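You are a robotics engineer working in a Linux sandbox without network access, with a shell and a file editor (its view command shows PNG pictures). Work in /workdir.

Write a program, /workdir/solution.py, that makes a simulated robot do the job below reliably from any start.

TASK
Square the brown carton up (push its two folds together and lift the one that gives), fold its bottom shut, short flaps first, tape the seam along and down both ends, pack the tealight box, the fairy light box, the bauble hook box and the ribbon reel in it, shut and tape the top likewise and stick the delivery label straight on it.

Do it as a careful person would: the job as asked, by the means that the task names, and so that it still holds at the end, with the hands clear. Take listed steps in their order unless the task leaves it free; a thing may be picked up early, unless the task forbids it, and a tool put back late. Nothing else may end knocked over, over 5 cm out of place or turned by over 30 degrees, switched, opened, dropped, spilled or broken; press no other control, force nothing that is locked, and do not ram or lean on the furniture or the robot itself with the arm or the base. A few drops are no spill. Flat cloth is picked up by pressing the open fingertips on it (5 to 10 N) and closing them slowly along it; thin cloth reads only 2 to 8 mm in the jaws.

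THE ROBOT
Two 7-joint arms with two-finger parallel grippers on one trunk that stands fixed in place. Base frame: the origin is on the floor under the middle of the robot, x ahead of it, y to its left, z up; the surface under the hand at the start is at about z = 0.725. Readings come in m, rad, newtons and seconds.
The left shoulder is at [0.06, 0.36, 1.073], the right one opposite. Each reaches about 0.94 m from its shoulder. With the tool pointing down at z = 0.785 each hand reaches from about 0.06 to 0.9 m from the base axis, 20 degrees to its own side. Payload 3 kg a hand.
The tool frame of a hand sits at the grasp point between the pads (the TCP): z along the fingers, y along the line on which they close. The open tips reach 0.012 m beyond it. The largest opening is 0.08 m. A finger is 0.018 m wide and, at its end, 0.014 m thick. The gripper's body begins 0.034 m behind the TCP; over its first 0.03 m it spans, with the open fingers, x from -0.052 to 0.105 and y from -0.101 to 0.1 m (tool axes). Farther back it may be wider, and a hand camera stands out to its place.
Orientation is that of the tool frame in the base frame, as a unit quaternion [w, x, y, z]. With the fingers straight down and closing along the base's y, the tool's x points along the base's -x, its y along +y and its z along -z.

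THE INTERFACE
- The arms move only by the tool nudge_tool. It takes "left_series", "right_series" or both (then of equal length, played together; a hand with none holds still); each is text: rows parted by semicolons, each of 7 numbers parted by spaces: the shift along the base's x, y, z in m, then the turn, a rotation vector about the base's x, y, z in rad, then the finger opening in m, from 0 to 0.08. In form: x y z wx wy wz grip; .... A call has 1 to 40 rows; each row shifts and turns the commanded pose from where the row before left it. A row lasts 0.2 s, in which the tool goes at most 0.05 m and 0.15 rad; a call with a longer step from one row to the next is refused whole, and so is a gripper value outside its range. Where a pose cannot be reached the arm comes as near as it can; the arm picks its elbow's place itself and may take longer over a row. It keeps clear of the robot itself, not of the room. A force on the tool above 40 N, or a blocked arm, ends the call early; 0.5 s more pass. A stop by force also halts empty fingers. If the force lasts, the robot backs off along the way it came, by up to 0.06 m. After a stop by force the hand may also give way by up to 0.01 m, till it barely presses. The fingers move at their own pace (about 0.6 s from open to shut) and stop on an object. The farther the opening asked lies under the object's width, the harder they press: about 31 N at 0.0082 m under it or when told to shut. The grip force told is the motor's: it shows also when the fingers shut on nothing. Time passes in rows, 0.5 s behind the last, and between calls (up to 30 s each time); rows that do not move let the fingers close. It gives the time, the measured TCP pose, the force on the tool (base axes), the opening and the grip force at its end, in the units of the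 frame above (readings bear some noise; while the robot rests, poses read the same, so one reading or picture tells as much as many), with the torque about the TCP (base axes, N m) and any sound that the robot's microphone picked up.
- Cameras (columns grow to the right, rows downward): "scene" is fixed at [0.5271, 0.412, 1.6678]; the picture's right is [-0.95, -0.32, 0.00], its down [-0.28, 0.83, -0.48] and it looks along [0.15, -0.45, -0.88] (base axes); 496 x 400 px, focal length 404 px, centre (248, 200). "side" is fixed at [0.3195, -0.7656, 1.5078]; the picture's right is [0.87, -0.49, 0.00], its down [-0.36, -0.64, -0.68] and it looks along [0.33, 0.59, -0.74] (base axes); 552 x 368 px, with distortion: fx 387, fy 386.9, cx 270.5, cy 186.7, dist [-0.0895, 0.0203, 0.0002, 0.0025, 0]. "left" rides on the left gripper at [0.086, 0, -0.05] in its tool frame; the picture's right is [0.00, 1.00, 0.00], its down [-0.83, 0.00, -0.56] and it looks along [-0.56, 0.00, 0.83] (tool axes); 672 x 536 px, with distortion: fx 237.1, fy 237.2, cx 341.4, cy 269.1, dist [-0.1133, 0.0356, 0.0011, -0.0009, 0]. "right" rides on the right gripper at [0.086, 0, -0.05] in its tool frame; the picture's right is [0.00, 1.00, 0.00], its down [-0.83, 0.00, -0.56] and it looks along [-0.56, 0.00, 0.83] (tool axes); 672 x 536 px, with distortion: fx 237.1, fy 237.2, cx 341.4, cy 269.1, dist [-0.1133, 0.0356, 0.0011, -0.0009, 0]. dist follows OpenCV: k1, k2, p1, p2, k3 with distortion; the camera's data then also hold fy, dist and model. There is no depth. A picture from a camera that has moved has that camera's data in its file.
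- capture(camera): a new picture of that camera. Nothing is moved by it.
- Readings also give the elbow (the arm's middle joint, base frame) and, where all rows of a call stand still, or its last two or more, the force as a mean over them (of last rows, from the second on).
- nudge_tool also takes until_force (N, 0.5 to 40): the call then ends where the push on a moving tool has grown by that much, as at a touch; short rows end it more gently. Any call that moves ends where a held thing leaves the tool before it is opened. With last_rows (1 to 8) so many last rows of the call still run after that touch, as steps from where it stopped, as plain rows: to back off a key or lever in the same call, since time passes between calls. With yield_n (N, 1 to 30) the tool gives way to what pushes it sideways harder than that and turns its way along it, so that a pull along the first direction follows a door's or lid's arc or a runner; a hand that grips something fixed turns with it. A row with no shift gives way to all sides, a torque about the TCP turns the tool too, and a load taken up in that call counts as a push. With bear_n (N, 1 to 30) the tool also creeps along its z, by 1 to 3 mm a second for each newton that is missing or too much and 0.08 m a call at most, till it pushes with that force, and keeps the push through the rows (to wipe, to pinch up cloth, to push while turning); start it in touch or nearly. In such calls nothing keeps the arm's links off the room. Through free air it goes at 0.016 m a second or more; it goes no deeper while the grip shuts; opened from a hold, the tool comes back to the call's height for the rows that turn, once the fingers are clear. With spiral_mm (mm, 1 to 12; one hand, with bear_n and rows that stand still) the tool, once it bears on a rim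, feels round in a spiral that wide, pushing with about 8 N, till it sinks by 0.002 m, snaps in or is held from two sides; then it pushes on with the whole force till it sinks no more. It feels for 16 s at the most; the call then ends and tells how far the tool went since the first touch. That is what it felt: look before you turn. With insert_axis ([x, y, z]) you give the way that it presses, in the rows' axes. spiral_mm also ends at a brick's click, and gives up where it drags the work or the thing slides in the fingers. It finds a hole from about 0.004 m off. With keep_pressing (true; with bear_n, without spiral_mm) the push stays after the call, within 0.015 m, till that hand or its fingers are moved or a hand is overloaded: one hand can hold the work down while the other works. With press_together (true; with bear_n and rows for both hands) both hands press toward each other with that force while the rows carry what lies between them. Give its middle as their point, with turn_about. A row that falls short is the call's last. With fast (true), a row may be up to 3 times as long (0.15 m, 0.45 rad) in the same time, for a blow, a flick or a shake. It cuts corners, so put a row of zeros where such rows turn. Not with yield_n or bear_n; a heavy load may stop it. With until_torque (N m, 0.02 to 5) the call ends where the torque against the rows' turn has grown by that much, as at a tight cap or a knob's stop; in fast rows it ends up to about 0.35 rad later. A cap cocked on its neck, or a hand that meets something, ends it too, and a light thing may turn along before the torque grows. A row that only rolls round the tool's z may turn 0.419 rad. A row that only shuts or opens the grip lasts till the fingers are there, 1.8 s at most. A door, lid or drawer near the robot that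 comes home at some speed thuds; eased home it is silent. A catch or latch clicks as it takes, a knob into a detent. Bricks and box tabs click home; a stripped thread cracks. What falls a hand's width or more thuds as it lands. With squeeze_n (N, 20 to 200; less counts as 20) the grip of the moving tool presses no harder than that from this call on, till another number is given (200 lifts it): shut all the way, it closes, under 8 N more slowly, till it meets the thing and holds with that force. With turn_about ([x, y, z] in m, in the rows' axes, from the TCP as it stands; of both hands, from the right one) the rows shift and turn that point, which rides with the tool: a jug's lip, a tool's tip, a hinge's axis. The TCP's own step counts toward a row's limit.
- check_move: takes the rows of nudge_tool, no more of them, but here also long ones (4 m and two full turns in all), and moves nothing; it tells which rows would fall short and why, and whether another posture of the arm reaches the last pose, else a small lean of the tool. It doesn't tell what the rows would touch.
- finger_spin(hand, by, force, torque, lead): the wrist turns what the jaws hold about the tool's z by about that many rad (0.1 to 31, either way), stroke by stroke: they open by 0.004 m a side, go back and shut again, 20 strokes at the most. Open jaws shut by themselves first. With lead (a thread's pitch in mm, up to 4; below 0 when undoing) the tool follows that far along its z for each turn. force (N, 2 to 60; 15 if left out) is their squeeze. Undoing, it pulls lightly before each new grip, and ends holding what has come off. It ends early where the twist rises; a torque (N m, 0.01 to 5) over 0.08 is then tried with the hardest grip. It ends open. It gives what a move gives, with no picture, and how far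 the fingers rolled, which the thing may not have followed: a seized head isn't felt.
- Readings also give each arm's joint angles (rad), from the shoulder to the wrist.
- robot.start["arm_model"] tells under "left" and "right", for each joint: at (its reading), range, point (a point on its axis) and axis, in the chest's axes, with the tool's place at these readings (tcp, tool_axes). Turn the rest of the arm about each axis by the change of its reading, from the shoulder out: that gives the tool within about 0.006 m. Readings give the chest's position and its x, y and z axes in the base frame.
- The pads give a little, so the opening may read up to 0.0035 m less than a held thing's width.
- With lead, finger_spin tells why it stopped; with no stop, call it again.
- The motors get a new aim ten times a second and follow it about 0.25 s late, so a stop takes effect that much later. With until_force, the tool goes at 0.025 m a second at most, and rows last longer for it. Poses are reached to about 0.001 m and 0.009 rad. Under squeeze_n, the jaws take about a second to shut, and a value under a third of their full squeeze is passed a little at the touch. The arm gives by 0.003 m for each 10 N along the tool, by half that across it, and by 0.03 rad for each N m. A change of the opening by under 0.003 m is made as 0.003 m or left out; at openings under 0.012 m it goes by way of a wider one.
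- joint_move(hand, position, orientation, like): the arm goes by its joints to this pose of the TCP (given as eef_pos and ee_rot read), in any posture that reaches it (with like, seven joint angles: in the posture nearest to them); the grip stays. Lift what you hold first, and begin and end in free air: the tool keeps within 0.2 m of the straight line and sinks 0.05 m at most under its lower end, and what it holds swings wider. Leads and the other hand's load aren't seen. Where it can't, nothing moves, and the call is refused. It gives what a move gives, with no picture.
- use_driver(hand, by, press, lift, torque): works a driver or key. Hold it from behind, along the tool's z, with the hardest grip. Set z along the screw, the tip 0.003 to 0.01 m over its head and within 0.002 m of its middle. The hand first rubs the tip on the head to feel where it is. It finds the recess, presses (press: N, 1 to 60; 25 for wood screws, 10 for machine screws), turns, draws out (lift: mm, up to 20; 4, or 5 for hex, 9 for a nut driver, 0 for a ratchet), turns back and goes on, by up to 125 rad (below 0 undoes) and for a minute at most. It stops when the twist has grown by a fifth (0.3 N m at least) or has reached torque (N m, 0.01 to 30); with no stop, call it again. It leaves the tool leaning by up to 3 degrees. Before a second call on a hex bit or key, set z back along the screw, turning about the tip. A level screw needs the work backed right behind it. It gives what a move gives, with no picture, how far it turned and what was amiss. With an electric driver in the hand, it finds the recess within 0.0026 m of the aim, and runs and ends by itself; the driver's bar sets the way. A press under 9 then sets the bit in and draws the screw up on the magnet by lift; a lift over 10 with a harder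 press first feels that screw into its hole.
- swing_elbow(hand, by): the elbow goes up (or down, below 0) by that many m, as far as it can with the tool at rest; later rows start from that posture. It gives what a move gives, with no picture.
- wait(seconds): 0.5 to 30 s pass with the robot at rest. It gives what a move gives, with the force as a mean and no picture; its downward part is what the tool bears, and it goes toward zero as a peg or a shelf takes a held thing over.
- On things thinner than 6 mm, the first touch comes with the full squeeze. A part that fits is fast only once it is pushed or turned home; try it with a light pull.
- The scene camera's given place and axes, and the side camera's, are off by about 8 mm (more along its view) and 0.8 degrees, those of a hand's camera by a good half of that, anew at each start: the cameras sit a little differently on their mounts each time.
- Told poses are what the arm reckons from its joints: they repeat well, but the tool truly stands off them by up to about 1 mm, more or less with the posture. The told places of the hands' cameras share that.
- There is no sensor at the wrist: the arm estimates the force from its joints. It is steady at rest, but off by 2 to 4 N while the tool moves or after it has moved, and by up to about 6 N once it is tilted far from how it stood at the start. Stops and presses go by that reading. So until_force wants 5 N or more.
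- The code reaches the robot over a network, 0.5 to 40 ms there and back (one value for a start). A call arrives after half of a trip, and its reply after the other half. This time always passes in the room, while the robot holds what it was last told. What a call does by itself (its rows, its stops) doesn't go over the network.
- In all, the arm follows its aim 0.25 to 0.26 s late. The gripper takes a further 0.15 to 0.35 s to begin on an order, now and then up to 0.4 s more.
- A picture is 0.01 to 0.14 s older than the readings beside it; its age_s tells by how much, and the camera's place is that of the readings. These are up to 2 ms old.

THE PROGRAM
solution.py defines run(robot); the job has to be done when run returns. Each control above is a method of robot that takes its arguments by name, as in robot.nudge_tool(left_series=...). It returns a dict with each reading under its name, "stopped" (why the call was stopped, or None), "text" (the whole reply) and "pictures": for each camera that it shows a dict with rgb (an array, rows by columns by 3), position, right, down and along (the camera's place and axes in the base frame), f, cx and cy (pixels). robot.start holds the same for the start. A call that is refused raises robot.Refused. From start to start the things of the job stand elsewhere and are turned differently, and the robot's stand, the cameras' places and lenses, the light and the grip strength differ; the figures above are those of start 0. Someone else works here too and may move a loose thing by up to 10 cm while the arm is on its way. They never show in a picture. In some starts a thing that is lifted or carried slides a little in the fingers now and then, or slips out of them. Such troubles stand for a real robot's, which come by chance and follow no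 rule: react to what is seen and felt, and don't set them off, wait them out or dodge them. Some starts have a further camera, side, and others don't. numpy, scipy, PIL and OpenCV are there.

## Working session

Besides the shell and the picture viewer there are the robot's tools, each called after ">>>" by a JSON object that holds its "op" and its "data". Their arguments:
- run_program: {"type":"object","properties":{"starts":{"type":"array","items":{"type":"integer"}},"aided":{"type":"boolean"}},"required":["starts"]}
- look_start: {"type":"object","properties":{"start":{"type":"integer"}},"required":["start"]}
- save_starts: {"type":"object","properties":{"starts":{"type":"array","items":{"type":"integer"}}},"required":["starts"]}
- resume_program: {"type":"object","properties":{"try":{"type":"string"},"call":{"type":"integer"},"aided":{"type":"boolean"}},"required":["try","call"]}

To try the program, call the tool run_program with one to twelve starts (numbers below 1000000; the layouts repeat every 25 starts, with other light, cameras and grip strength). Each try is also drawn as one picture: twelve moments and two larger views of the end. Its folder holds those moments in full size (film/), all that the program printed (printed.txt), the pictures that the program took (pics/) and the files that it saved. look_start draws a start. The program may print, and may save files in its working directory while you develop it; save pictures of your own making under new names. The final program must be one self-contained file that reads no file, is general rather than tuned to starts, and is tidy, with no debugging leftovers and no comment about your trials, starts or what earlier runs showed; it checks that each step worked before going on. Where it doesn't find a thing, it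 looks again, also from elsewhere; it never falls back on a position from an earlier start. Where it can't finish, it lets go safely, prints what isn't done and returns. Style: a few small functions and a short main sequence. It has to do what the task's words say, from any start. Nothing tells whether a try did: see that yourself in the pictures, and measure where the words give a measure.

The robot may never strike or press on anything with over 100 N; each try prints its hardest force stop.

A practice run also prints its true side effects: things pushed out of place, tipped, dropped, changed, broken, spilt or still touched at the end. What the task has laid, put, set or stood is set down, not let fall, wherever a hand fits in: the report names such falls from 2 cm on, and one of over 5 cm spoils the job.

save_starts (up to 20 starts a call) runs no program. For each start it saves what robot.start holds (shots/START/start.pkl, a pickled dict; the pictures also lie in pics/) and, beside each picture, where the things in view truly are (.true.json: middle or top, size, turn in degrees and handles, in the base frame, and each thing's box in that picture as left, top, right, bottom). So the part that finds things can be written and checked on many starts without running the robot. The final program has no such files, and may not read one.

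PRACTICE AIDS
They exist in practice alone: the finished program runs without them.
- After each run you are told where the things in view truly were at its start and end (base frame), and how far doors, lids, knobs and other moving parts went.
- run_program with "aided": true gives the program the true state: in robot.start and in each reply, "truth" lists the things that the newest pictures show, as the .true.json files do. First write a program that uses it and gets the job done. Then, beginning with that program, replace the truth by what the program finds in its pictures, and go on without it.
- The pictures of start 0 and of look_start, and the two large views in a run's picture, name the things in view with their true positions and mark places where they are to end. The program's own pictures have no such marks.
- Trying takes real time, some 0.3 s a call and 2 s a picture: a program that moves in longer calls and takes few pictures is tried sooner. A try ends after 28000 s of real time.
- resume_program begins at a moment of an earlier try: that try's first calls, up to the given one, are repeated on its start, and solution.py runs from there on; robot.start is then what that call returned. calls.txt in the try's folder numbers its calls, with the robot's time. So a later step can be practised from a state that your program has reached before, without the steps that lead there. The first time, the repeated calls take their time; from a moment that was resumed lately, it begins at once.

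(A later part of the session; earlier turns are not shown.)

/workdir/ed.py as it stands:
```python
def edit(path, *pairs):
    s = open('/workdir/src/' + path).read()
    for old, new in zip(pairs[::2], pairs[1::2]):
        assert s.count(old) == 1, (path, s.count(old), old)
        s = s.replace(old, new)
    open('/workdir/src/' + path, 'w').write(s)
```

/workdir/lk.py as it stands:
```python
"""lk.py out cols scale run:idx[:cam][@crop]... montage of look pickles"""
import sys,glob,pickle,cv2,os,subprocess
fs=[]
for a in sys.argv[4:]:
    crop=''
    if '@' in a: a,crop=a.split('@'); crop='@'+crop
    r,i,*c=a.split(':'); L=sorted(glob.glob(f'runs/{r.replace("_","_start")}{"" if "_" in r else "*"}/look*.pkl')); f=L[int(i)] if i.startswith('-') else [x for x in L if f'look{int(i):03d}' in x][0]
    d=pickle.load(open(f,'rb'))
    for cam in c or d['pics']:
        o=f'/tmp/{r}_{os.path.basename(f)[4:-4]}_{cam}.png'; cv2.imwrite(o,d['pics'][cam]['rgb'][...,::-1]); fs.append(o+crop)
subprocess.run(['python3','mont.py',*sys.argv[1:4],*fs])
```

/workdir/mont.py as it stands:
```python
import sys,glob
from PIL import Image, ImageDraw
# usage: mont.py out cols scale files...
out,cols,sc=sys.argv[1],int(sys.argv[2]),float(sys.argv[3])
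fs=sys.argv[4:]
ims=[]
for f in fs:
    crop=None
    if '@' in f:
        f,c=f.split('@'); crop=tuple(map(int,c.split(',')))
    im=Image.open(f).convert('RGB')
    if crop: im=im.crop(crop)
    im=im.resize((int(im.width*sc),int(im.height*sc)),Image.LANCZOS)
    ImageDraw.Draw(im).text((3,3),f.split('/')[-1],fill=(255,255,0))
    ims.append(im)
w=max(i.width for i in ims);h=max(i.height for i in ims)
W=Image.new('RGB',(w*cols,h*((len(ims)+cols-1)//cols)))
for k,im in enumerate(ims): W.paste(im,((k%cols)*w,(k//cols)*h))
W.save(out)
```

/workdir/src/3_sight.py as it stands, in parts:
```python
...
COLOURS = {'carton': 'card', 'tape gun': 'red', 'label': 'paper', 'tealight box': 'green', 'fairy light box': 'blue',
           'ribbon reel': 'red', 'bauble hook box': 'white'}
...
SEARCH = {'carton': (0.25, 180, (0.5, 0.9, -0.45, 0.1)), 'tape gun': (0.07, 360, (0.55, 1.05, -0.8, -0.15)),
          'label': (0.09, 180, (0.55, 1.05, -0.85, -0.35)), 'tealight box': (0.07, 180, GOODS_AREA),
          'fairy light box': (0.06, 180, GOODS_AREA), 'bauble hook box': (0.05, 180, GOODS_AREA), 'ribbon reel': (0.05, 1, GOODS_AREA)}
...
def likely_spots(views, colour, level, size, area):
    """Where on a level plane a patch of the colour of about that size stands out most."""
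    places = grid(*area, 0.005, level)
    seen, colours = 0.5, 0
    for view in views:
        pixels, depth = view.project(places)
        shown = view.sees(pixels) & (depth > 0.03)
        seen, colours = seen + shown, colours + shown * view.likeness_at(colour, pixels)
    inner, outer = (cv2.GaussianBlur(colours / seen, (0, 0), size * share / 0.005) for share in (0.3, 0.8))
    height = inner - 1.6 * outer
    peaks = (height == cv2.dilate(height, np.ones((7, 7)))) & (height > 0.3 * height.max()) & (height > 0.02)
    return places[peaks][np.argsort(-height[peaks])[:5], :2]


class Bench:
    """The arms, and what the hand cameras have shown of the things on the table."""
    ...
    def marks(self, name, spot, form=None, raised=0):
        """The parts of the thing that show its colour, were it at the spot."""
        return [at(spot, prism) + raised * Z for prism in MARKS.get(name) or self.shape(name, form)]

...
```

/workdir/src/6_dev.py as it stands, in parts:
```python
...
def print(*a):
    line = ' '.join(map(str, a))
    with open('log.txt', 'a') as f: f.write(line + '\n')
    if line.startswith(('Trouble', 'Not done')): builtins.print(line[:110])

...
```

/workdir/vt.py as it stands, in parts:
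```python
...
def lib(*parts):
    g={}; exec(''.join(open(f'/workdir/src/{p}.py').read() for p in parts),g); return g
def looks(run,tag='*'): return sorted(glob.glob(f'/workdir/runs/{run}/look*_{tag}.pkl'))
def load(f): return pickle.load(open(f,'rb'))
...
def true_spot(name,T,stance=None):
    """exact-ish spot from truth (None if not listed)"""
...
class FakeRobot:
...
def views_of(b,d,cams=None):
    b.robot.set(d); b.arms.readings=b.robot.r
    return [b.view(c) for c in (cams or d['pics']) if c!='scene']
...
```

```bash
cd /workdir; python3 - <<'E'
from ed import edit
edit('3_sight.py', """    inner, outer = (cv2.GaussianBlur(colours / seen, (0, 0), size * share / 0.005) for share in (0.3, 0.8))
    height = inner - 1.6 * outer
""", """    inner, outer = (cv2.GaussianBlur(colours / seen, (0, 0), size * share / 0.005, borderType=cv2.BORDER_CONSTANT) for share in (0.3, 0.8))
    height = inner - 1.6 * outer
""")
E
cat > t105.py <<'E'
from vt import *
g=lib('1_core','2_shapes','3_sight'); globals().update({k:v for k,v in g.items() if not k.startswith('__')})
import re
for run in [d.split('/')[-1] for d in sorted(glob.glob('runs/05[056]*'))]:
    L=[load(f) for f in looks(run,'survey')]
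    L=L[:8] if len(L[0]['pics'])==1 else L[:4]
    r=FakeRobot(L[0])
    try: b=Bench(r)
    except Exception as e: print(run,'skip'); continue
    views=[v for d in L for v in views_of(b,d)]
    ref={}
    if L[0].get('truth'):
        T={}
        for d in L: T.update(d['truth'])
        ref={n:true_spot(n,T) for n in COLOURS}
    else:
        for l in open(f'runs/{run}/log.txt'):
            if l.startswith('== 1'): break
            m=re.match(r'   sight (.*?) \d+ [\d.]+ \[(.*?)\]',l)
            if m: ref[m[1]]=np.array(m[2].split(),float)
    out=[]
    for n in COLOURS:
        size,_,area=SEARCH[n]; level=b.marks(n,0*Z)[0][...,2].max()
        P=likely_spots(views,COLOURS[n],level,size,area)
        if ref.get(n) is None or not len(P): out.append(f'{n[:6]} {len(P)} ?{P[:1].round(2)}'); continue
        d=np.linalg.norm(P-ref[n][:2],axis=1); out.append(f'{n[:6]} {d.argmin()}/{len(P)} {d.min()*1000:.0f}')
    print(run,' | '.join(out))
E
python3 t105.py
```

```text
050_start10 carton 0/1 6 | tape g 0/2 7 | label 0/3 5 | tealig 0/1 18 | fairy  0/1 11 | ribbon 0/1 3 | bauble 4/5 15
050_start12 carton 0/1 10 | tape g 0/2 4 | label 0/1 4 | tealig 0/1 9 | fairy  0/1 10 | ribbon 0/2 4 | bauble 0/5 4
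050_start13 carton 0/1 19 | tape g 0/2 9 | label 0/2 11 | tealig 0/1 21 | fairy  0/2 21 | ribbon 0/2 4 | bauble 0/5 4
050_start17 carton 0/1 5 | tape g 0/2 6 | label 0/2 15 | tealig 0/1 19 | fairy  0/1 22 | ribbon 0/2 4 | bauble 0/5 7
050_start19 carton 0/1 5 | tape g 0/2 7 | label 1/5 14 | tealig 0/1 7 | fairy  0/2 19 | ribbon 0/1 4 | bauble 0/5 4
050_start2 carton 0/1 4 | tape g 0/2 1 | label 0/5 2 | tealig 0/1 14 | fairy  0/1 17 | ribbon 0/1 4 | bauble 0/3 2
050_start21 carton 0/1 8 | tape g 0/2 10 | label 1/2 10 | tealig 0/1 12 | fairy  0/1 8 | ribbon 0/1 4 | bauble 0/5 6
050_start22 carton 0/1 9 | tape g 0/2 6 | label 0/4 15 | tealig 1/2 25 | fairy  0/1 21 | ribbon 0/1 1 | bauble 0/5 2
050_start23 carton 0/1 17 | tape g 0/2 11 | label 0/2 6 | tealig 0/1 21 | fairy  0/1 16 | ribbon 0/2 5 | bauble 0/5 5
050_start4 carton 0/1 9 | tape g 0/2 5 | label 1/3 19 | tealig 0/1 17 | fairy  0/1 15 | ribbon 0/2 3 | bauble 0/5 1
050_start6 carton 0/1 11 | tape g 0/2 7 | label 0/2 30 | tealig 0/1 14 | fairy  0/2 16 | ribbon 0/1 1 | bauble 1/5 9
050_start8 carton 0/1 12 | tape g 0/2 13 | label 0/4 28 | tealig 1/2 17 | fairy  0/1 13 | ribbon 0/1 11 | bauble 0/4 5
055_start101 carton 0/1 6 | tape g 0/2 7 | label 0/1 18 | tealig 0/1 17 | fairy  0/1 8 | ribbon 0/3 7 | bauble 0/5 9
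055_start109 carton 0/1 7 | tape g 0/2 7 | label 0/2 11 | tealig 0/1 24 | fairy  0/1 14 | ribbon 0/1 1 | bauble 0/4 3
055_start111 carton 0/1 6 | tape g 0/2 6 | label 0/1 16 | tealig 0/1 8 | fairy  0/1 24 | ribbon 0/2 10 | bauble 1/5 3
055_start114 carton 0/1 2 | tape g 0/2 10 | label 0/1 9 | tealig 0/1 28 | fairy  1/2 16 | ribbon 0/2 2 | bauble 0/5 2
056_start103 carton 0/1 21 | tape g 0/2 10 | label 0/1 7 | tealig 0/1 14 | fairy  0/1 12 | ribbon 0/4 4 | bauble 0/5 6
056_start105 carton 1 ?[[ 0.72 -0.06]] | tape g 0/2 5 | label 0/1 9 | tealig 0/1 18 | fairy  0/1 11 | ribbon 0/3 6 | bauble 0/5 3
056_start107 carton 0/1 13 | tape g 0/1 3 | label 0/1 17 | tealig 0/1 21 | fairy  0/1 11 | ribbon 0/4 4 | bauble 0/4 2
056_start115 carton 0/1 13 | tape g 0/2 6 | label 0/3 12 | tealig 0/1 18 | fairy  0/1 4 | ribbon 0/2 5 | bauble 0/4 5
056_start116 carton 0/1 13 | tape g 0/2 2 | label 0/2 5 | tealig 0/1 25 | fairy  0/1 10 | ribbon 0/1 3 | bauble 0/4 5
056_start120 carton 0/1 6 | tape g 0/2 6 | label 0/4 8 | tealig 0/2 17 | fairy  0/1 10 | ribbon 0/1 5 | bauble 0/5 4
056_start124 carton 0/1 10 | tape g 0/2 4 | label 0/2 6 | tealig 0/1 20 | fairy  0/1 15 | ribbon 0/2 2 | bauble 0/5 4
056_start126 carton 0/1 2 | tape g 0/2 3 | label 0/1 14 | tealig 0/1 23 | fairy  0/1 23 | ribbon 0/3 6 | bauble 0/5 11
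056_start134 carton 0/1 7 | tape g 0/2 7 | label 0/2 9 | tealig 0/1 25 | fairy  0/1 9 | ribbon 0/1 0 | bauble 0/5 4
056_start139 carton 0/1 6 | tape g 0/2 1 | label 0/1 10 | tealig 0/1 5 | fairy  0/2 16 | ribbon 0/2 5 | bauble 0/5 7
```

```bash
cd /workdir; python3 - <<'E'
from ed import edit
edit('3_sight.py', """    inner, outer = (cv2.GaussianBlur(colours / seen, (0, 0), size * share / 0.005, borderType=cv2.BORDER_CONSTANT) for share in (0.3, 0.8))
""", """    border = cv2.BORDER_CONSTANT if size > 0.1 else cv2.BORDER_REFLECT      # a large patch all but fills its area
    inner, outer = (cv2.GaussianBlur(colours / seen, (0, 0), size * share / 0.005, borderType=border) for share in (0.3, 0.8))
""")
E
python3 t105.py | cut -d'|' -f1,3,7; echo; grep -n -B12 -A8 Trouble runs/056_start107/log.txt | head -120
```

```text
050_start10 carton 0/1 6 | label 1/3 5 | bauble 2/4 15
050_start12 carton 0/1 10 | label 0/1 4 | bauble 0/3 4
050_start13 carton 0/1 19 | label 0/1 7 | bauble 0/3 4
050_start17 carton 0/1 5 | label 0/1 15 | bauble 0/3 7
050_start19 carton 0/1 5 | label 1/3 7 | bauble 0/3 4
050_start2 carton 0/1 4 | label 0/2 2 | bauble 0/3 2
050_start21 carton 0/1 8 | label 0/1 14 | bauble 0/3 6
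050_start22 carton 0/1 9 | label 1/3 15 | bauble 0/4 2
050_start23 carton 0/1 17 | label 0/1 11 | bauble 0/3 5
050_start4 carton 0/1 9 | label 1/3 19 | bauble 0/3 1
050_start6 carton 0/1 11 | label 0/1 30 | bauble 1/3 9
050_start8 carton 0/1 12 | label 1/3 28 | bauble 0/4 5
055_start101 carton 0/1 6 | label 0/1 18 | bauble 0/3 9
055_start109 carton 0/1 7 | label 1/2 11 | bauble 0/2 3
055_start111 carton 0/1 6 | label 0/1 16 | bauble 1/3 3
055_start114 carton 0/1 2 | label 0/1 5 | bauble 0/4 2
056_start103 carton 0/1 21 | label 0/1 11 | bauble 0/4 6
056_start105 carton 1 ?[[ 0.72 -0.06]] | label 0/1 8 | bauble 0/4 3
056_start107 carton 0/1 13 | label 0/1 17 | bauble 0/4 2
056_start115 carton 0/1 13 | label 1/2 12 | bauble 0/3 5
056_start116 carton 0/1 13 | label 0/1 5 | bauble 0/4 5
056_start120 carton 0/1 6 | label 1/2 8 | bauble 0/3 4
056_start124 carton 0/1 10 | label 0/1 6 | bauble 0/5 4
056_start126 carton 0/1 2 | label 0/1 10 | bauble 0/3 11
056_start134 carton 0/1 7 | label 1/2 9 | bauble 0/3 4
056_start139 carton 0/1 6 | label 0/1 10 | bauble 0/4 7

52-   roll [ 0.11  0.   10.  ] [ 6.  -1.7 -3. ] -1.32 0.0222 heard: rip, rip
53-   roll [ 0.074  0.008 -4.   ] [ 1.1 -0.5  8.6] 0.15 0.0219 heard: rip, rip
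54-   steady [-3.5  1.8 16. ]
55-   roll [-0.106  0.008 -6.   ] [-0.5 -0.5 11.7] -0.17 0.0219 heard: rip, rip, rip, rip
56-   roll [ -0.126   0.001 -62.   ] [-1.7 -1.7 -1.5] 0.33 0.0219 
57-   roll [ -0.112  -0.033 -62.   ] [-11.5  -1.   -0.4] 1.27 0.0221 heard: rip, rip
58-   roll [ -0.122  -0.044 -30.   ] [-5.8 -0.9 -1.4] 0.45 0.0221 heard: snap
59-   roll [ -0.164  -0.044 -30.   ] [-1.6 -2.  -1.2] 0.13 0.0221 
60-   roll [ -0.174   0.02  -20.   ] [-0.8 -0.9 -2.1] 0.13 0.0219 
61-   gun back 0.0219 [-0.8 -1.3 -3. ] 
62-   sight tape gun 1 1.82 [ 0.8052 -0.4239 -4.1703] 
63-   sight carton 2 1.61 [ 0.652  -0.1373 -5.3634] [ 0. 90. 90. 90. 90.]
64:Trouble: left hand out of reach, approached as far as the arm can: row 15 (row 15: the arm would meet the other arm; short by 0.012 m and 0.07 rad)
65-   ['attempt:1507', 'tape:1187', 'is_taped:1170', 'travel:199', 'move:179', 'require:33'] 327.7
66-   sight carton 8 1.57 [ 0.6526 -0.1375 -5.234 ] [ 0. 90. 90. 90. 90.]
67-   sight carton 8 0 True [0. 0. 0. 0. 0.]
68-   sight carton 8 0 True [15.  0.  0.  0.  0.]
69-   sight carton 8 1.56 [ 0.6525 -0.1375 -5.2629] [ 0. 90. 90. 90. 90.]
70-   sight tape gun 8 1.78 [ 0.8057 -0.4236 -4.1372] 
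71-   sight label 8 1.81 [ 0.8778 -0.5948 -0.1314] 
72-   sight tealight box 8 1.75 [  0.6774   0.3415 -66.3194] 
73-   sight fairy light box 8 1.74 [ 0.7487  0.1538 69.4613] 
74-   sight ribbon reel 8 1.47 [ 0.9106  0.2266 -0.5   ] 
75-   sight bauble hook box 8 1.87 [  0.6307   0.1315 -94.0255] 
76-   sight carton 2 1.62 [ 0.6523 -0.1373 -5.4404] [ 0. 90. 90. 90. 90.]
77:Trouble: left hand out of reach, approached as far as the arm can: row 2 (row 2: the arm would meet the other arm; short by 0.011 m and 0.0 rad)
78-   ['attempt:1507', 'tape:1182', 'is_taped:1172', 'inspect_carton:789', 'approach:776', 'travel:199', 'move:179', 'require:33'] 367.5
79-   untangle left [0.166, 0.349, 0.791, 1.854, -0.281, 1.052, 0.969]
80-   untangle right [0.269, 0.668, 0.03, 1.155, -0.112, 1.127, -2.719]
81-   sight carton 8 1.57 [ 0.6524 -0.1374 -5.2203] [ 0. 90. 90. 90. 90.]
82-   sight carton 8 0 True [0. 0. 0. 0. 0.]
83-   sight carton 8 0 True [15.  0.  0.  0.  0.]
84-   sight carton 8 1.56 [ 0.6523 -0.1374 -5.2029] [ 0. 90. 90. 90. 90.]
85-   sight tape gun 8 1.79 [ 0.8052 -0.4238 -4.193 ] 
--
160-   roll [ 0.074  0.008 -4.   ] [-0.2 -1.1  9.7] 0.06 0.0219 heard: rip, rip
161-   steady [-4.6  3.  17.2]
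162-   roll [-0.106  0.008 -6.   ] [ 0.2 -1.3 14.3] -0.08 0.0219 heard: rip, rip, rip, rip
163-   roll [ -0.126   0.001 -62.   ] [-3.  -2.8 -1.5] 0.2 0.0219 
164-   roll [ -0.112  -0.033 -62.   ] [-19.4  -0.1  17.5] -1.45 0.0246 
165-   roll [ -0.122  -0.044 -30.   ] [-1.1 -1.7 -0.8] 0.13 0.0221 
166-   roll [ -0.164  -0.044 -30.   ] [-1.1 -1.6 -1.1] 0.23 0.0221 heard: snap
167-   roll [ -0.174   0.02  -20.   ] [-1.9 -0.1 -2. ] 0.17 0.0219 
168-   gun back 0.0219 [ 0.1 -2.9 -0.7] 
169-   sight tape gun 1 1.83 [ 0.8054 -0.4223 -3.965 ] 
170-   sight carton 2 1.6 [ 0.6732 -0.1298  5.1008] [ 0. 90. 90. 90. 90.]
171-   sight carton 2 1.66 [ 0.6734 -0.1297  5.5417] [ 0. 90. 90. 90. 90.]
172:Trouble: left hand out of reach, approached as far as the arm can: row 3 (row 3: the arm would meet the other arm; short by 0.012 m and 0.0 rad)
173-   ['attempt:1507', 'tape:1187', 'is_taped:1172', 'inspect_carton:789', 'approach:776', 'travel:199', 'move:179', 'require:33'] 802.3
174-   sight carton 8 1.57 [ 0.6729 -0.1289  5.128 ] [ 0. 90. 90. 90. 90.]
175-   sight carton 8 0.68 [ 0.6817 -0.1288  4.1096] [-0.  0.  0.  0.  0.]
176-   sight carton 8 1.56 [ 0.673  -0.1289  5.1728] [ 0. 90. 90. 90. 90.]
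177-   sight tape gun 8 1.78 [ 0.8056 -0.4225 -3.9521] 
178-   sight label 8 1.83 [ 0.8775 -0.5946 -0.0103] 
179-   sight carton 2 1.66 [ 0.673  -0.1294  5.2515] [ 0. 90. 90. 90. 90.]
180:Trouble: left hand out of reach, approached as far as the arm can: row 3 (row 3: the arm would meet the other arm; short by 0.021 m and 0.0 rad)
181-   ['attempt:1507', 'tape:1182', 'is_taped:1172', 'inspect_carton:789', 'approach:776', 'travel:199', 'move:179', 'require:33'] 842.3
182-   sight carton 8 1.57 [ 0.6731 -0.1287  5.3125] [ 0. 90. 90. 90. 90.]
183-   sight carton 8 0.67 [ 0.6816 -0.1286  4.1195] [-0.  0.  0.  0.  0.]
184-   sight carton 8 1.57 [ 0.673  -0.1287  5.3052] [-0. 90. 90. 90. 90.]
185-   sight tape gun 8 1.78 [ 0.8058 -0.4225 -3.9522] 
186-   sight label 8 1.81 [ 0.8776 -0.5946  0.0185] 
187-   sight carton 2 1.71 [ 0.6733 -0.1297  5.2879] [ 0. 90. 90. 90. 90.]
188:Trouble: left hand out of reach, approached as far as the arm can: row 2 (row 2: the arm would meet the other arm; short by 0.012 m and 0.0 rad)
189-   ['attempt:1507', 'tape:1182', 'is_taped:1172', 'inspect_carton:789', 'approach:776', 'travel:199', 'move:179', 'require:33'] 882.6
190-   untangle left [0.63, 0.377, 0.295, 1.688, -0.119, 1.098, 1.052]
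191:Trouble: it found no way there; nothing moved
192-   ['attempt:1502', 'withdraw:1494', 'park:731', 'untangle:215', 'f:1535', 'call:67', '_answer:53'] 889.8
193-   untangle left [0.579, 0.367, 0.356, 1.656, -0.134, 1.148, 1.061]
194-   untangle right [-0.033, 0.949, 0.745, 0.866, -0.672, 1.304, -2.709]
195-   sight carton 8 1.58 [ 0.6727 -0.1287  5.3034] [ 0. 90. 90. 90. 90.]
196-   sight carton 8 0.66 [ 0.6807 -0.1288  4.4753] [-0.  0.  0.  0.  0.]
197-   sight carton 8 1.57 [ 0.6727 -0.1288  5.3044] [-0. 90. 90. 90. 90.]
198-   sight tape gun 8 1.78 [ 0.8057 -0.4227 -4.0138] 
199-   sight label 8 1.82 [ 0.8776 -0.5948 -0.015 ] 
200-   sight carton 2 1.65 [ 0.6734 -0.1299  5.1905] [ 0. 90. 90. 90. 90.]
201:Trouble: left hand out of reach, approached as far as the arm can: row 14 (row 14: the arm would meet the other arm; short by 0.011 m and 0.07 rad)
202-   ['attempt:1507', 'tape:1182', 'is_taped:1170', 'travel:199', 'move:179', 'require:33'] 925.9
203-Not done tape the top
```

```bash
cd /workdir; sed -n 138,166p runs/056_start107/log.txt; ls runs/056_start107/film; grep -h -A1 "roll \[ -0.126" runs/056_start1{15,16,20,26,39}/log.txt | grep -v "0.126\|--"
```

```text
   sight ribbon reel 1 1.83 [ 0.9087  0.2246 -0.5   ] 
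   picked ribbon reel 0.0547 0.056
   sight carton 1 1.72 [ 0.6442 -0.1357 -6.7746] [  0. -46. -43. -59. -63.]
   in [0.6 0.3 2.2] 0.0 0.0547
   sight carton 1 1.67 [ 0.6444 -0.1357 -6.9188] [  0. -46. -44. -58. -62.]
   sight ribbon reel 1 1.17 [ 0.6387 -0.1631 -0.5   ] 
   sight ribbon reel 1 1.65 [ 0.6435 -0.1729 -0.5   ] 
== 11 fold the top shut call 310 t=614.4
   sight carton 2 1.51 [ 0.6444 -0.1378 -7.0739] [ -0. -47. -48. -54. -56.]
   swept [-1.2 -0.2  4.4] [-3.1 -0.5  4.1]
   sight carton 2 1.63 [ 0.6399 -0.1374 -6.9267] [ -0.  62.  62. -56. -56.]
   sight carton 2 1.56 [ 0.6402 -0.1377 -6.6442] [ -1.  62.  63. -56. -55.]
   hold [0.  2.1 3.7]
   A down [ 0.9 -2.6  8.3]
   sight carton 2 1.63 [ 0.6398 -0.1363 -6.4657] [-0. 89. 89. 50. 51.]
== 12 tape the top call 337 t=690.9
   sight tape gun 1 1.78 [ 0.8059 -0.4239 -4.1141] 
   sight tape gun 1 1.87 [ 0.8064 -0.4235 -4.193 ] 
   gun 0.0219 44.8
   sight carton 1 1.62 [ 0.6399 -0.1349 -6.8991] [ 0. 89. 89. 49. 50.]
   pressed [-3.   3.3 19.6]
   roll [ 0.11  0.   10.  ] [ 5.6 -1.9 -1.2] -1.34 0.0222 heard: rip, rip
   roll [ 0.074  0.008 -4.   ] [-0.2 -1.1  9.7] 0.06 0.0219 heard: rip, rip
   steady [-4.6  3.  17.2]
   roll [-0.106  0.008 -6.   ] [ 0.2 -1.3 14.3] -0.08 0.0219 heard: rip, rip, rip, rip
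   roll [ -0.126   0.001 -62.   ] [-3.  -2.8 -1.5] 0.2 0.0219 
   roll [ -0.112  -0.033 -62.   ] [-19.4  -0.1  17.5] -1.45 0.0246 
   roll [ -0.122  -0.044 -30.   ] [-1.1 -1.7 -0.8] 0.13 0.0221 
   roll [ -0.164  -0.044 -30.   ] [-1.1 -1.6 -1.1] 0.23 0.0221 heard: snap
00_0s.png
01_31s.png
02_58s.png
03_122s.png
04_176s.png
05_227s.png
06_289s.png
07_360s.png
08_448s.png
09_622s.png
10_775s.png
11_939s.png
   roll [ -0.112  -0.033 -62.   ] [-4.   2.7 -2.7] 0.83 0.0235 heard: rip, rip
   roll [ -0.112  -0.033 -62.   ] [-3.5  1.6 -4.1] 0.68 0.0238 heard: rip
   roll [ -0.112  -0.033 -62.   ] [-9.1 -0.6 -4.3] 1.02 0.0225 heard: rip, rip
   roll [ -0.112  -0.033 -62.   ] [-8.1 -1.1 -4.8] 1.06 0.0225 heard: rip, rip
   roll [ -0.112  -0.033 -62.   ] [-6.9 -1.6  0.2] 1.36 0.023 heard: rip, rip
   roll [ -0.112  -0.033 -62.   ] [-7.3 -1.9  0.4] 1.49 0.0226 heard: rip
   roll [ -0.112  -0.033 -62.   ] [-4.1 -2.  -0.9] 0.86 0.0238 heard: rip
   roll [ -0.112  -0.033 -62.   ] [-4.2 -1.   3. ] 0.96 0.0234 heard: rip, rip
   roll [ -0.112  -0.033 -62.   ] [-3.4  1.7 -5. ] 0.78 0.0239 heard: rip, rip
   roll [ -0.112  -0.033 -62.   ] [-5.3  1.  -4.3] 0.74 0.0232 heard: rip, rip
```

```bash
cd /workdir; ls runs/056_start107/ | grep -n is_taped; python3 - <<'E'
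import glob,subprocess
L=sorted(glob.glob('/workdir/runs/056_start107/look*tape_is_taped*'))
print(L[-12:])
E
```

```text
39:look035_tape_is_taped.pkl
40:look036_tape_is_taped.pkl
51:look047_tape_is_taped.pkl
52:look048_tape_is_taped.pkl
53:look049_tape_is_taped.pkl
54:look050_tape_is_taped.pkl
65:look061_tape_is_taped.pkl
66:look062_tape_is_taped.pkl
67:look063_tape_is_taped.pkl
68:look064_tape_is_taped.pkl
121:look117_tape_is_taped.pkl
122:look118_tape_is_taped.pkl
123:look119_tape_is_taped.pkl
124:look120_tape_is_taped.pkl
135:look131_tape_is_taped.pkl
136:look132_tape_is_taped.pkl
137:look133_tape_is_taped.pkl
138:look134_tape_is_taped.pkl
149:look145_tape_is_taped.pkl
150:look146_tape_is_taped.pkl
151:look147_tape_is_taped.pkl
152:look148_tape_is_taped.pkl
163:look159_tape_is_taped.pkl
164:look160_tape_is_taped.pkl
['/workdir/runs/056_start107/look119_tape_is_taped.pkl', '/workdir/runs/056_start107/look120_tape_is_taped.pkl', '/workdir/runs/056_start107/look131_tape_is_taped.pkl', '/workdir/runs/056_start107/look132_tape_is_taped.pkl', '/workdir/runs/056_start107/look133_tape_is_taped.pkl', '/workdir/runs/056_start107/look134_tape_is_taped.pkl', '/workdir/runs/056_start107/look145_tape_is_taped.pkl', '/workdir/runs/056_start107/look146_tape_is_taped.pkl', '/workdir/runs/056_start107/look147_tape_is_taped.pkl', '/workdir/runs/056_start107/look148_tape_is_taped.pkl', '/workdir/runs/056_start107/look159_tape_is_taped.pkl', '/workdir/runs/056_start107/look160_tape_is_taped.pkl']
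```

View /workdir/runs/056_start107/film/10_775s.png

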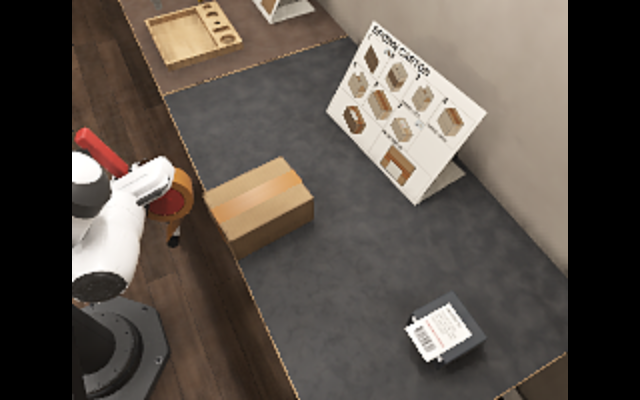

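```bash
cd /workdir; python3 lk.py /tmp/a.png 2 1 056_107:117 056_107:118 056_107:119 056_107:120
```

```text
(no output)
```

View /tmp/a.png

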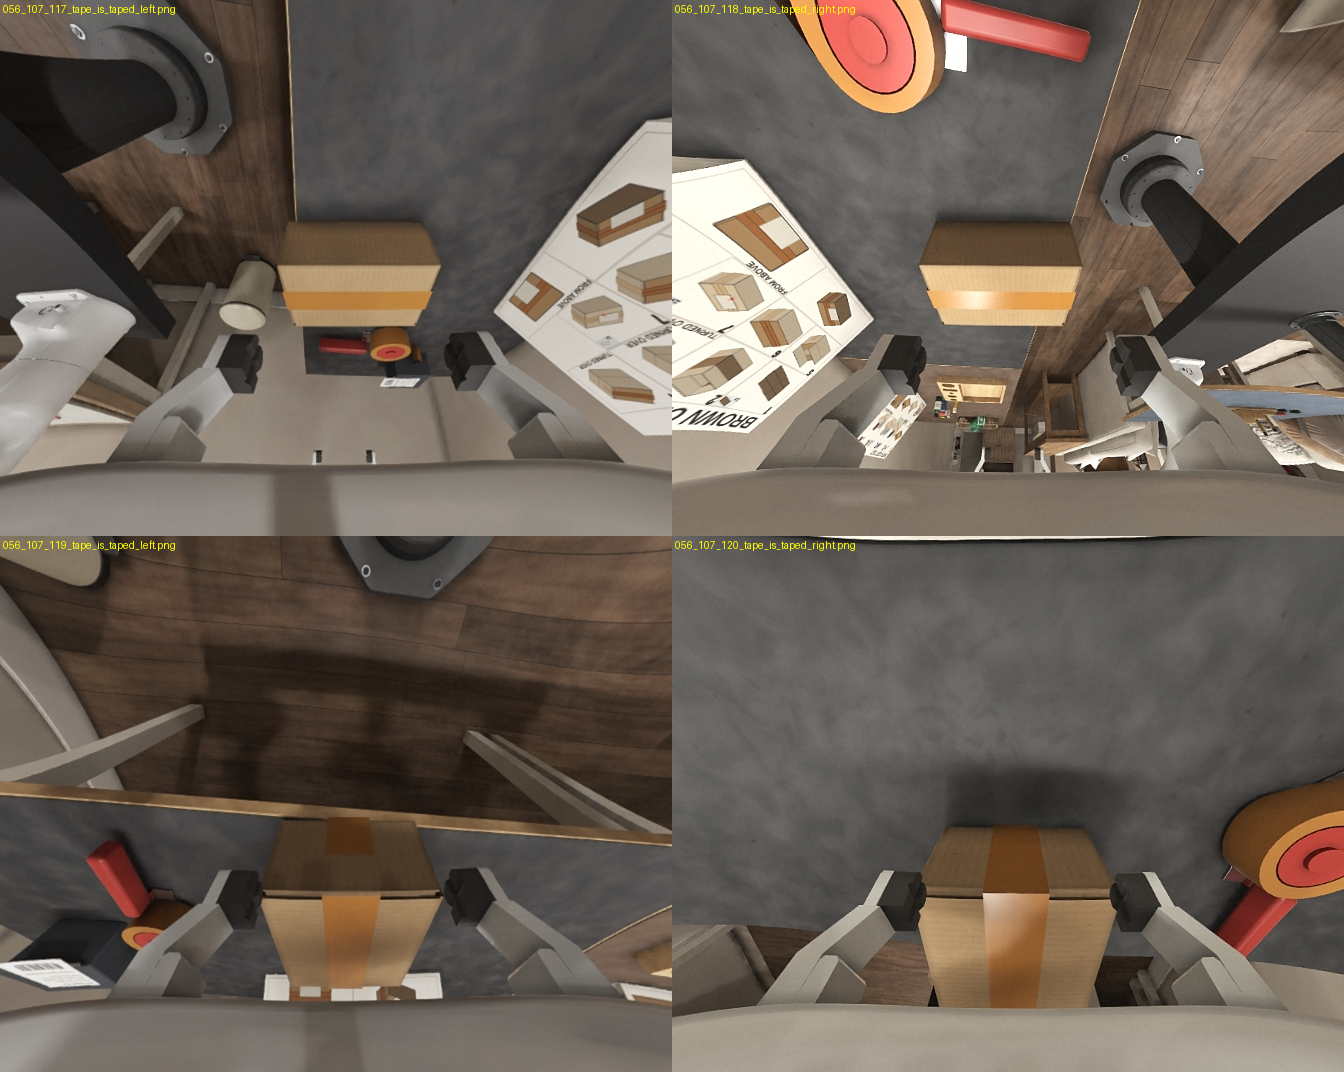

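```bash
cd /workdir; for r in 103 124 134; do echo == $r; grep -v "sight\|room\|open \|clasp\|turned\|swept" runs/056_start$r/log.txt | grep -B7 -A3 -m1 "left the tool" | cut -c1-220; done; grep -l "left the tool" runs/*/log.txt runs/*/printed.txt runs/*/calls.txt 2>/dev/null; grep -h "gun 0" runs/056*/log.txt
```

```text
== 103
   bent [ 1.3  7.8 -6.2] [-0.6 -5.7 -0.2]
== 2 stand it bottom up call 72 t=150.3
== 3 fold the bottom shut call 84 t=177.3
   hold [-0.8  0.   4. ]
   A down [ 0.2 -2.1  8.1]
== 4 tape the bottom call 119 t=263.0
   gun 0.0221 24.8
Trouble: stopped in row 4 (right hand): the held thing left the tool; the commanded pose is now the measured one
   ['attempt:1507', 'tape:1184', 'take_gun:1095', 'shift:183', 'move:179', 'require:33'] 274.7
   gun 0.0221 24.9
   pressed [-2.5  0.3 21.2]
== 124
== 0 find the things call 0 t=0.0
== 1 square the carton up call 12 t=14.3
   bring fairy light box ('left', array([-20., -10.,   0., -62.])) [  0.62         0.24       -82.45039277]
   picked fairy light box 0.0504 0.05
Trouble: stopped in row 1 (left hand): the held thing left the tool; the commanded pose is now the measured one
   ['attempt:1507', 'square_up:902', 'fetch_goods:1320', 'move_aside:1309', 'set_down:1276', 'travel:199', 'move:179', 'require:33'] 48.4
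   bring fairy light box ('left', array([-16., -15.,   0., -47.])) [  0.62        0.24      -42.0625929]
   picked fairy light box 0.05 0.05
== 134
   bent [-0.1  7.7 -2.2] [ 1.3 -4.9 -0.3]
== 2 stand it bottom up call 61 t=138.5
== 3 fold the bottom shut call 73 t=165.7
   hold [-0.7 -0.2  4. ]
   A down [0.  0.5 9.1]
== 4 tape the bottom call 108 t=250.4
   gun 0.022 20.4
Trouble: stopped in row 27 (right hand): the held thing left the tool; the commanded pose is now the measured one
   ['attempt:1507', 'tape:1185', 'run_tape:1138', 'move:179', 'require:33'] 269.0
The tape gun is not to be seen on the table.
Trouble: the tape gun is not found
runs/048_start18/log.txt
runs/050_start12/log.txt
runs/050_start13/log.txt
runs/050_start23/log.txt
runs/050_start4/log.txt
runs/056_start103/log.txt
runs/056_start124/log.txt
runs/056_start134/log.txt
runs/019_start3/printed.txt
runs/032_start18/printed.txt
runs/056_start103/printed.txt
runs/056_start124/printed.txt
runs/056_start134/printed.txt
   gun 0.0221 24.8
   gun 0.0221 24.9
   gun 0.0221 25.0
   gun 0.0219 45.1
   gun 0.0219 44.8
   gun 0.022 25.8
   gun 0.022 25.7
   gun 0.022 35.7
   gun 0.022 35.8
   gun 0.0219 31.4
   gun 0.0219 31.3
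   gun 0.022 41.3
   gun 0.0218 26.0
   gun 0.0221 26.3
   gun 0.022 20.4
   gun 0.022 22.7
   gun 0.022 23.2
```

```bash
cd /workdir; cat kin.py; sed -n 95,135p runs/056_start115/calls.txt | cut -c1-170
```

```text
import numpy as np, pickle
from scipy.spatial.transform import Rotation as Rot
from scipy.optimize import least_squares
S=pickle.load(open('/workdir/shots/0/start.pkl','rb'))
CH=np.array(S['chest position'])
def _rod(a,t):
    K=np.array([[0,-a[2],a[1]],[a[2],0,-a[0]],[-a[1],a[0],0]])
    return np.eye(3)+np.sin(t)*K+(1-np.cos(t))*K@K
class Arm:
    def __init__(s,h):
        m=S['arm_model'][h]; s.h=h
        s.at=np.array(m['at']); s.rng=np.array(m['range']); s.pt=np.array(m['point'])+CH; s.ax=np.array(m['axis']); s.ax/=np.linalg.norm(s.ax,axis=1)[:,None]
        s.tcp=np.array(m['tcp'])+CH; s.R0=Rot.from_matrix(np.array(m['tool_axes']).T).as_matrix()
    def fk(s,q,full=False):
        R=np.eye(3); t=np.zeros(3); P=[];A=[]
        for i in range(7):
            p=R@s.pt[i]+t; a=R@s.ax[i]; P.append(p);A.append(a)
            M=_rod(a,q[i]-s.at[i]); R=M@R; t=M@(t-p)+p
        if full: return R@s.tcp+t,R@s.R0,np.array(P),np.array(A)
        return R@s.tcp+t,R@s.R0
    def ik(s,p,R,q0,it=60,margin=0.03,qn=None):
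        q=np.array(q0,float); lo=s.rng[:,0]+margin; hi=s.rng[:,1]-margin
        for k in range(it):
            p1,R1,P,A=s.fk(q,True)
            e=np.r_[p-p1,0.3*Rot.from_matrix(R@R1.T).as_rotvec()]
            if np.linalg.norm(e)<2e-4: break
            J=np.vstack([np.cross(A,p1-P).T,0.3*A.T])
            w=np.ones(7)
            for _ in range(3):
                Jw=J*w
                dq=w*(Jw.T@np.linalg.solve(Jw@Jw.T+1e-4*np.eye(6),e))
                bad=((q<=lo+1e-6)&(dq<0))|((q>=hi-1e-6)&(dq>0))
                if not bad.any(): break
                w[bad]=0
            m=np.abs(dq).max()
            if m>0.3: dq*=0.3/m
            q=np.clip(q+dq,lo,hi)
        return q,np.linalg.norm(e)
    def margin(s,q): return np.minimum(q-s.rng[:,0],s.rng[:,1]-q)
ARM={h:Arm(h) for h in ('left','right')}
def rot(axis, deg):
    axis = np.asarray(axis, float)
    return Rot.from_rotvec(axis / np.linalg.norm(axis) * np.radians(deg)).as_matrix()
X, Y, Z = np.eye(3)
DOWN = np.diag([-1.0, 1.0, -1.0])
def follow(h,way,q=None,verbose=True):
    a=ARM[h]; q=a.at.copy() if q is None else q
    p,R=a.fk(q); worst=0
    for p1,R1 in way:
        p1=np.array(p1,float); rv=Rot.from_matrix(R1@R.T).as_rotvec(); n=int(max(np.linalg.norm(p1-p)/0.03,np.linalg.norm(rv)/0.1))+1
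        w=0
        for k in range(1,n+1):
            q,e=a.ik(p+(p1-p)*k/n,Rot.from_rotvec(rv*k/n).as_matrix()@R,q); w=max(w,e)
        p,R=p1,R1; worst=max(worst,w)
        if verbose:
            P=a.fk(q,True)[2]
            print(h[0],p1.round(3),f'err {w:.4f} end {e:.4f}',q.round(2),'elb',P[3].round(2),'wr',P[5].round(2))
    return q,worst
95 229.4 s nudge_tool
96 232.5 s nudge_tool
97 234.7 s nudge_tool
98 235.6 s nudge_tool
99 242.0 s nudge_tool
100 250.5 s wait
101 252.7 s nudge_tool
102 254.0 s nudge_tool
103 255.9 s nudge_tool
104 256.0 s capture
105 256.1 s capture
106 260.7 s nudge_tool
107 260.7 s capture
108 262.1 s nudge_tool
109 262.2 s capture
110 263.3 s nudge_tool
111 264.4 s nudge_tool
112 266.1 s nudge_tool
113 267.2 s nudge_tool
114 269.1 s nudge_tool
115 275.9 s nudge_tool
116 279.8 s nudge_tool
117 279.9 s capture
118 281.2 s nudge_tool
119 283.9 s nudge_tool
120 285.3 s nudge_tool
121 287.9 s nudge_tool
122 292.4 s nudge_tool
123 298.0 s nudge_tool
124 304.1 s nudge_tool
125 305.6 s nudge_tool
126 311.0 s nudge_tool
127 319.6 s nudge_tool
128 322.9 s nudge_tool
129 325.7 s nudge_tool
130 329.8 s nudge_tool
131 332.2 s nudge_tool
132 334.7 s nudge_tool
133 335.9 s nudge_tool
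134 340.2 s nudge_tool
135 341.2 s nudge_tool
```

```bash
cd /workdir; for r in 048_start18 050_start12 050_start13 050_start23 050_start4 056_start103 056_start124 056_start134; do echo == $r; grep -v "sight\|room\|open \|clasp\|turned\|swept" runs/$r/log.txt | grep -B2 -A1 "left the tool" | cut -c1-150; done; sed -n 113,128p runs/056_start103/calls.txt; sed -n 108,120p runs/056_start134/calls.txt
```

```text
== 048_start18
   roll (-0.1225, -0.05, -30) [-12.2  -0.4   3.2] 1.24 0.0218 heard: snap
   roll (-0.1635, -0.05, -30) [-0.7  0.  -3.6] 0.33 0.0218 
TROUBLE stopped in row 9 (right hand): the held thing left the tool; the commanded pose is now the measured one ['run:947', 'tape:716', 'put_gun_back:
== 050_start12
== 2 clear_behind  call 25 t=26.3
   bring bauble hook box right [ 13. -21.   0. 212.] [   0.72    0.18 -133.  ]
TROUBLE stopped in row 2 (right hand): the held thing left the tool; the commanded pose is now the measured one ['run:1009', 'clear_behind:890', 'move
== 050_start13
== 13 pack ['tealight box'] call 210 t=399.8
   picked tealight box 0.0413 0.042
TROUBLE stopped in row 8 (left hand): the held thing left the tool; the commanded pose is now the measured one ['run:1009', 'pack:900', 'approach:418'
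== 050_start23
   roll (-0.1225, -0.05, -30) [-6.6  3.5 -1.4] 0.94 0.0222 heard: snap
   roll (-0.1635, -0.05, -30) [ 3.6  3.6 -7.3] 0.22 0.0219 
TROUBLE stopped in row 35 (right hand): the held thing left the tool; the commanded pose is now the measured one ['run:1009', 'tape:755', 'put_gun_bac
== 050_start4
   packed (array([ 0.031, -0.001,  0.75 ]), 78.0, 8, [0.728, 0.771]) 
== 14 pack ['fairy light box'] call 257 t=439.6
TROUBLE stopped in row 2 (left hand): the held thing left the tool; the commanded pose is now the measured one ['run:1009', 'pack:898', 'pick:843', 's
== 056_start103
== 4 tape the bottom call 119 t=263.0
   gun 0.0221 24.8
Trouble: stopped in row 4 (right hand): the held thing left the tool; the commanded pose is now the measured one
   ['attempt:1507', 'tape:1184', 'take_gun:1095', 'shift:183', 'move:179', 'require:33'] 274.7
--
   gun 0.0221 25.0
   pressed [-4.6  1.7 21.2]
Trouble: stopped in row 4 (right hand): the held thing left the tool; the commanded pose is now the measured one
   ['attempt:1507', 'tape:1185', 'run_tape:1145', 'move:179', 'require:33'] 713.5
== 056_start124
   bring fairy light box ('left', array([-20., -10.,   0., -62.])) [  0.62         0.24       -82.45039277]
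   picked fairy light box 0.0504 0.05
Trouble: stopped in row 1 (left hand): the held thing left the tool; the commanded pose is now the measured one
   ['attempt:1507', 'square_up:902', 'fetch_goods:1320', 'move_aside:1309', 'set_down:1276', 'travel:199', 'move:179', 'require:33'] 48.4
--
== 4 tape the bottom call 134 t=286.1
   gun 0.022 41.3
Trouble: stopped in row 30 (right hand): the held thing left the tool; the commanded pose is now the measured one
   ['attempt:1507', 'tape:1185', 'run_tape:1138', 'move:179', 'require:33'] 305.0
== 056_start134
== 4 tape the bottom call 108 t=250.4
   gun 0.022 20.4
Trouble: stopped in row 27 (right hand): the held thing left the tool; the commanded pose is now the measured one
   ['attempt:1507', 'tape:1185', 'run_tape:1138', 'move:179', 'require:33'] 269.0
113 248.3 s nudge_tool
114 256.9 s wait
115 259.1 s nudge_tool
116 261.0 s nudge_tool
117 263.0 s nudge_tool
118 263.0 s capture
119 263.1 s capture
120 267.5 s nudge_tool
121 267.5 s capture
122 268.9 s nudge_tool
123 268.9 s capture
124 269.9 s nudge_tool
125 271.0 s nudge_tool
126 272.6 s nudge_tool
127 273.5 s nudge_tool
128 274.7 s nudge_tool
108 250.5 s capture
109 254.9 s nudge_tool
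110 254.9 s capture
111 256.2 s nudge_tool
112 256.3 s capture
113 257.4 s nudge_tool
114 258.6 s nudge_tool
115 260.2 s nudge_tool
116 261.1 s nudge_tool
117 262.9 s nudge_tool
118 269.0 s nudge_tool
119 270.5 s wait
120 275.4 s nudge_tool
```

```bash
cd /workdir; python3 - <<'E'
import glob,re,numpy as np
from vt import *
for run in ['056_start103','056_start124','056_start134']:
    L=sorted(glob.glob(f'runs/{run}/look*')); print(run,[l.split('look')[1][:-4] for l in L[-16:]][:3], len(L))
rows=[]
for n in range(25):
    import json
    T={}
    for f in glob.glob(f'shots/{n}/pics/*.true.json'):
        for t in json.load(open(f))['things']: T[t['name']]=t
    print(n, true_spot('tape gun',T), true_spot('label',T), [ (k,np.round(t['centre'],2),t.get('size'),t.get('yaw')) for k,t in T.items() if 'leaf' in k or 'sheet' in k or 'feeder' in k][:2])
print(list(T))
E
python3 lk.py /tmp/a.png 3 0.66 056_103:-7 056_124:-7 056_134:-7 056_103:-1 056_124:-1 056_134:-1
```

```text
056_start103 ['142_survey', '143_survey', '144_survey'] 157
056_start124 ['060_survey', '061_survey', '062_survey'] 75
056_start134 ['074_survey', '075_survey', '076_survey'] 89
0 [  0.8774  -0.3909 -12.    ] [ 0.723 -0.574  4.   ] []
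1 None [  0.742  -0.628 -17.   ] []
2 None [ 0.763 -0.645  6.   ] []
3 [ 0.7585 -0.3716  5.    ] [ 0.801 -0.545  0.   ] []
4 [ 0.7599 -0.472  -4.    ] [  0.877  -0.644 -14.   ] []
5 [ 0.8034 -0.3948 10.    ] [ 0.719 -0.607  7.   ] []
6 [ 0.7739 -0.4668  3.    ] [  0.836  -0.655 -34.   ] []
7 None [ 0.878 -0.595  0.   ] []
8 None [  0.698  -0.687 -18.   ] []
9 [ 0.7585 -0.4716  5.    ] [ 0.801 -0.645  0.   ] []
10 [ 0.7585 -0.4716  5.    ] [ 0.801 -0.645  0.   ] []
11 None [ 0.801 -0.595  0.   ] []
12 [ 0.7667 -0.3963  9.    ] [ 0.752 -0.592 -7.   ] []
13 [ 0.7959 -0.4278  3.    ] [  0.876  -0.604 -18.   ] []
14 None [ 0.909 -0.592  3.   ] []
15 None [  0.8    -0.617 -27.   ] []
16 [ 0.7321 -0.4444  2.    ] [ 0.832 -0.663 21.   ] []
17 [ 0.8611 -0.4244  2.    ] [  0.889  -0.619 -15.   ] []
18 None [ 0.801 -0.645  0.   ] []
19 None [ 0.787 -0.698 19.   ] []
20 None [ 0.858 -0.663 -4.   ] []
21 [ 0.7382 -0.4594 26.    ] [ 0.712 -0.706 19.   ] []
22 [ 0.7914 -0.4706  0.    ] [  0.798  -0.657 -11.   ] []
23 None [ 0.734 -0.639 12.   ] []
24 [ 0.8719 -0.4268  3.    ] [ 0.821 -0.603 -5.   ] []
['brown carton', 'tealight box', 'brown carton inside', 'fairy light box', 'bauble hook box', 'ribbon reel', 'delivery label', 'brown carton back bottom flap', 'brown carton back wall', 'brown carton front bottom flap', 'brown carton back top flap', 'brown carton left bottom flap', 'brown carton left wall', 'red tape gun', 'brown carton front top flap', 'brown carton left top flap']
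```

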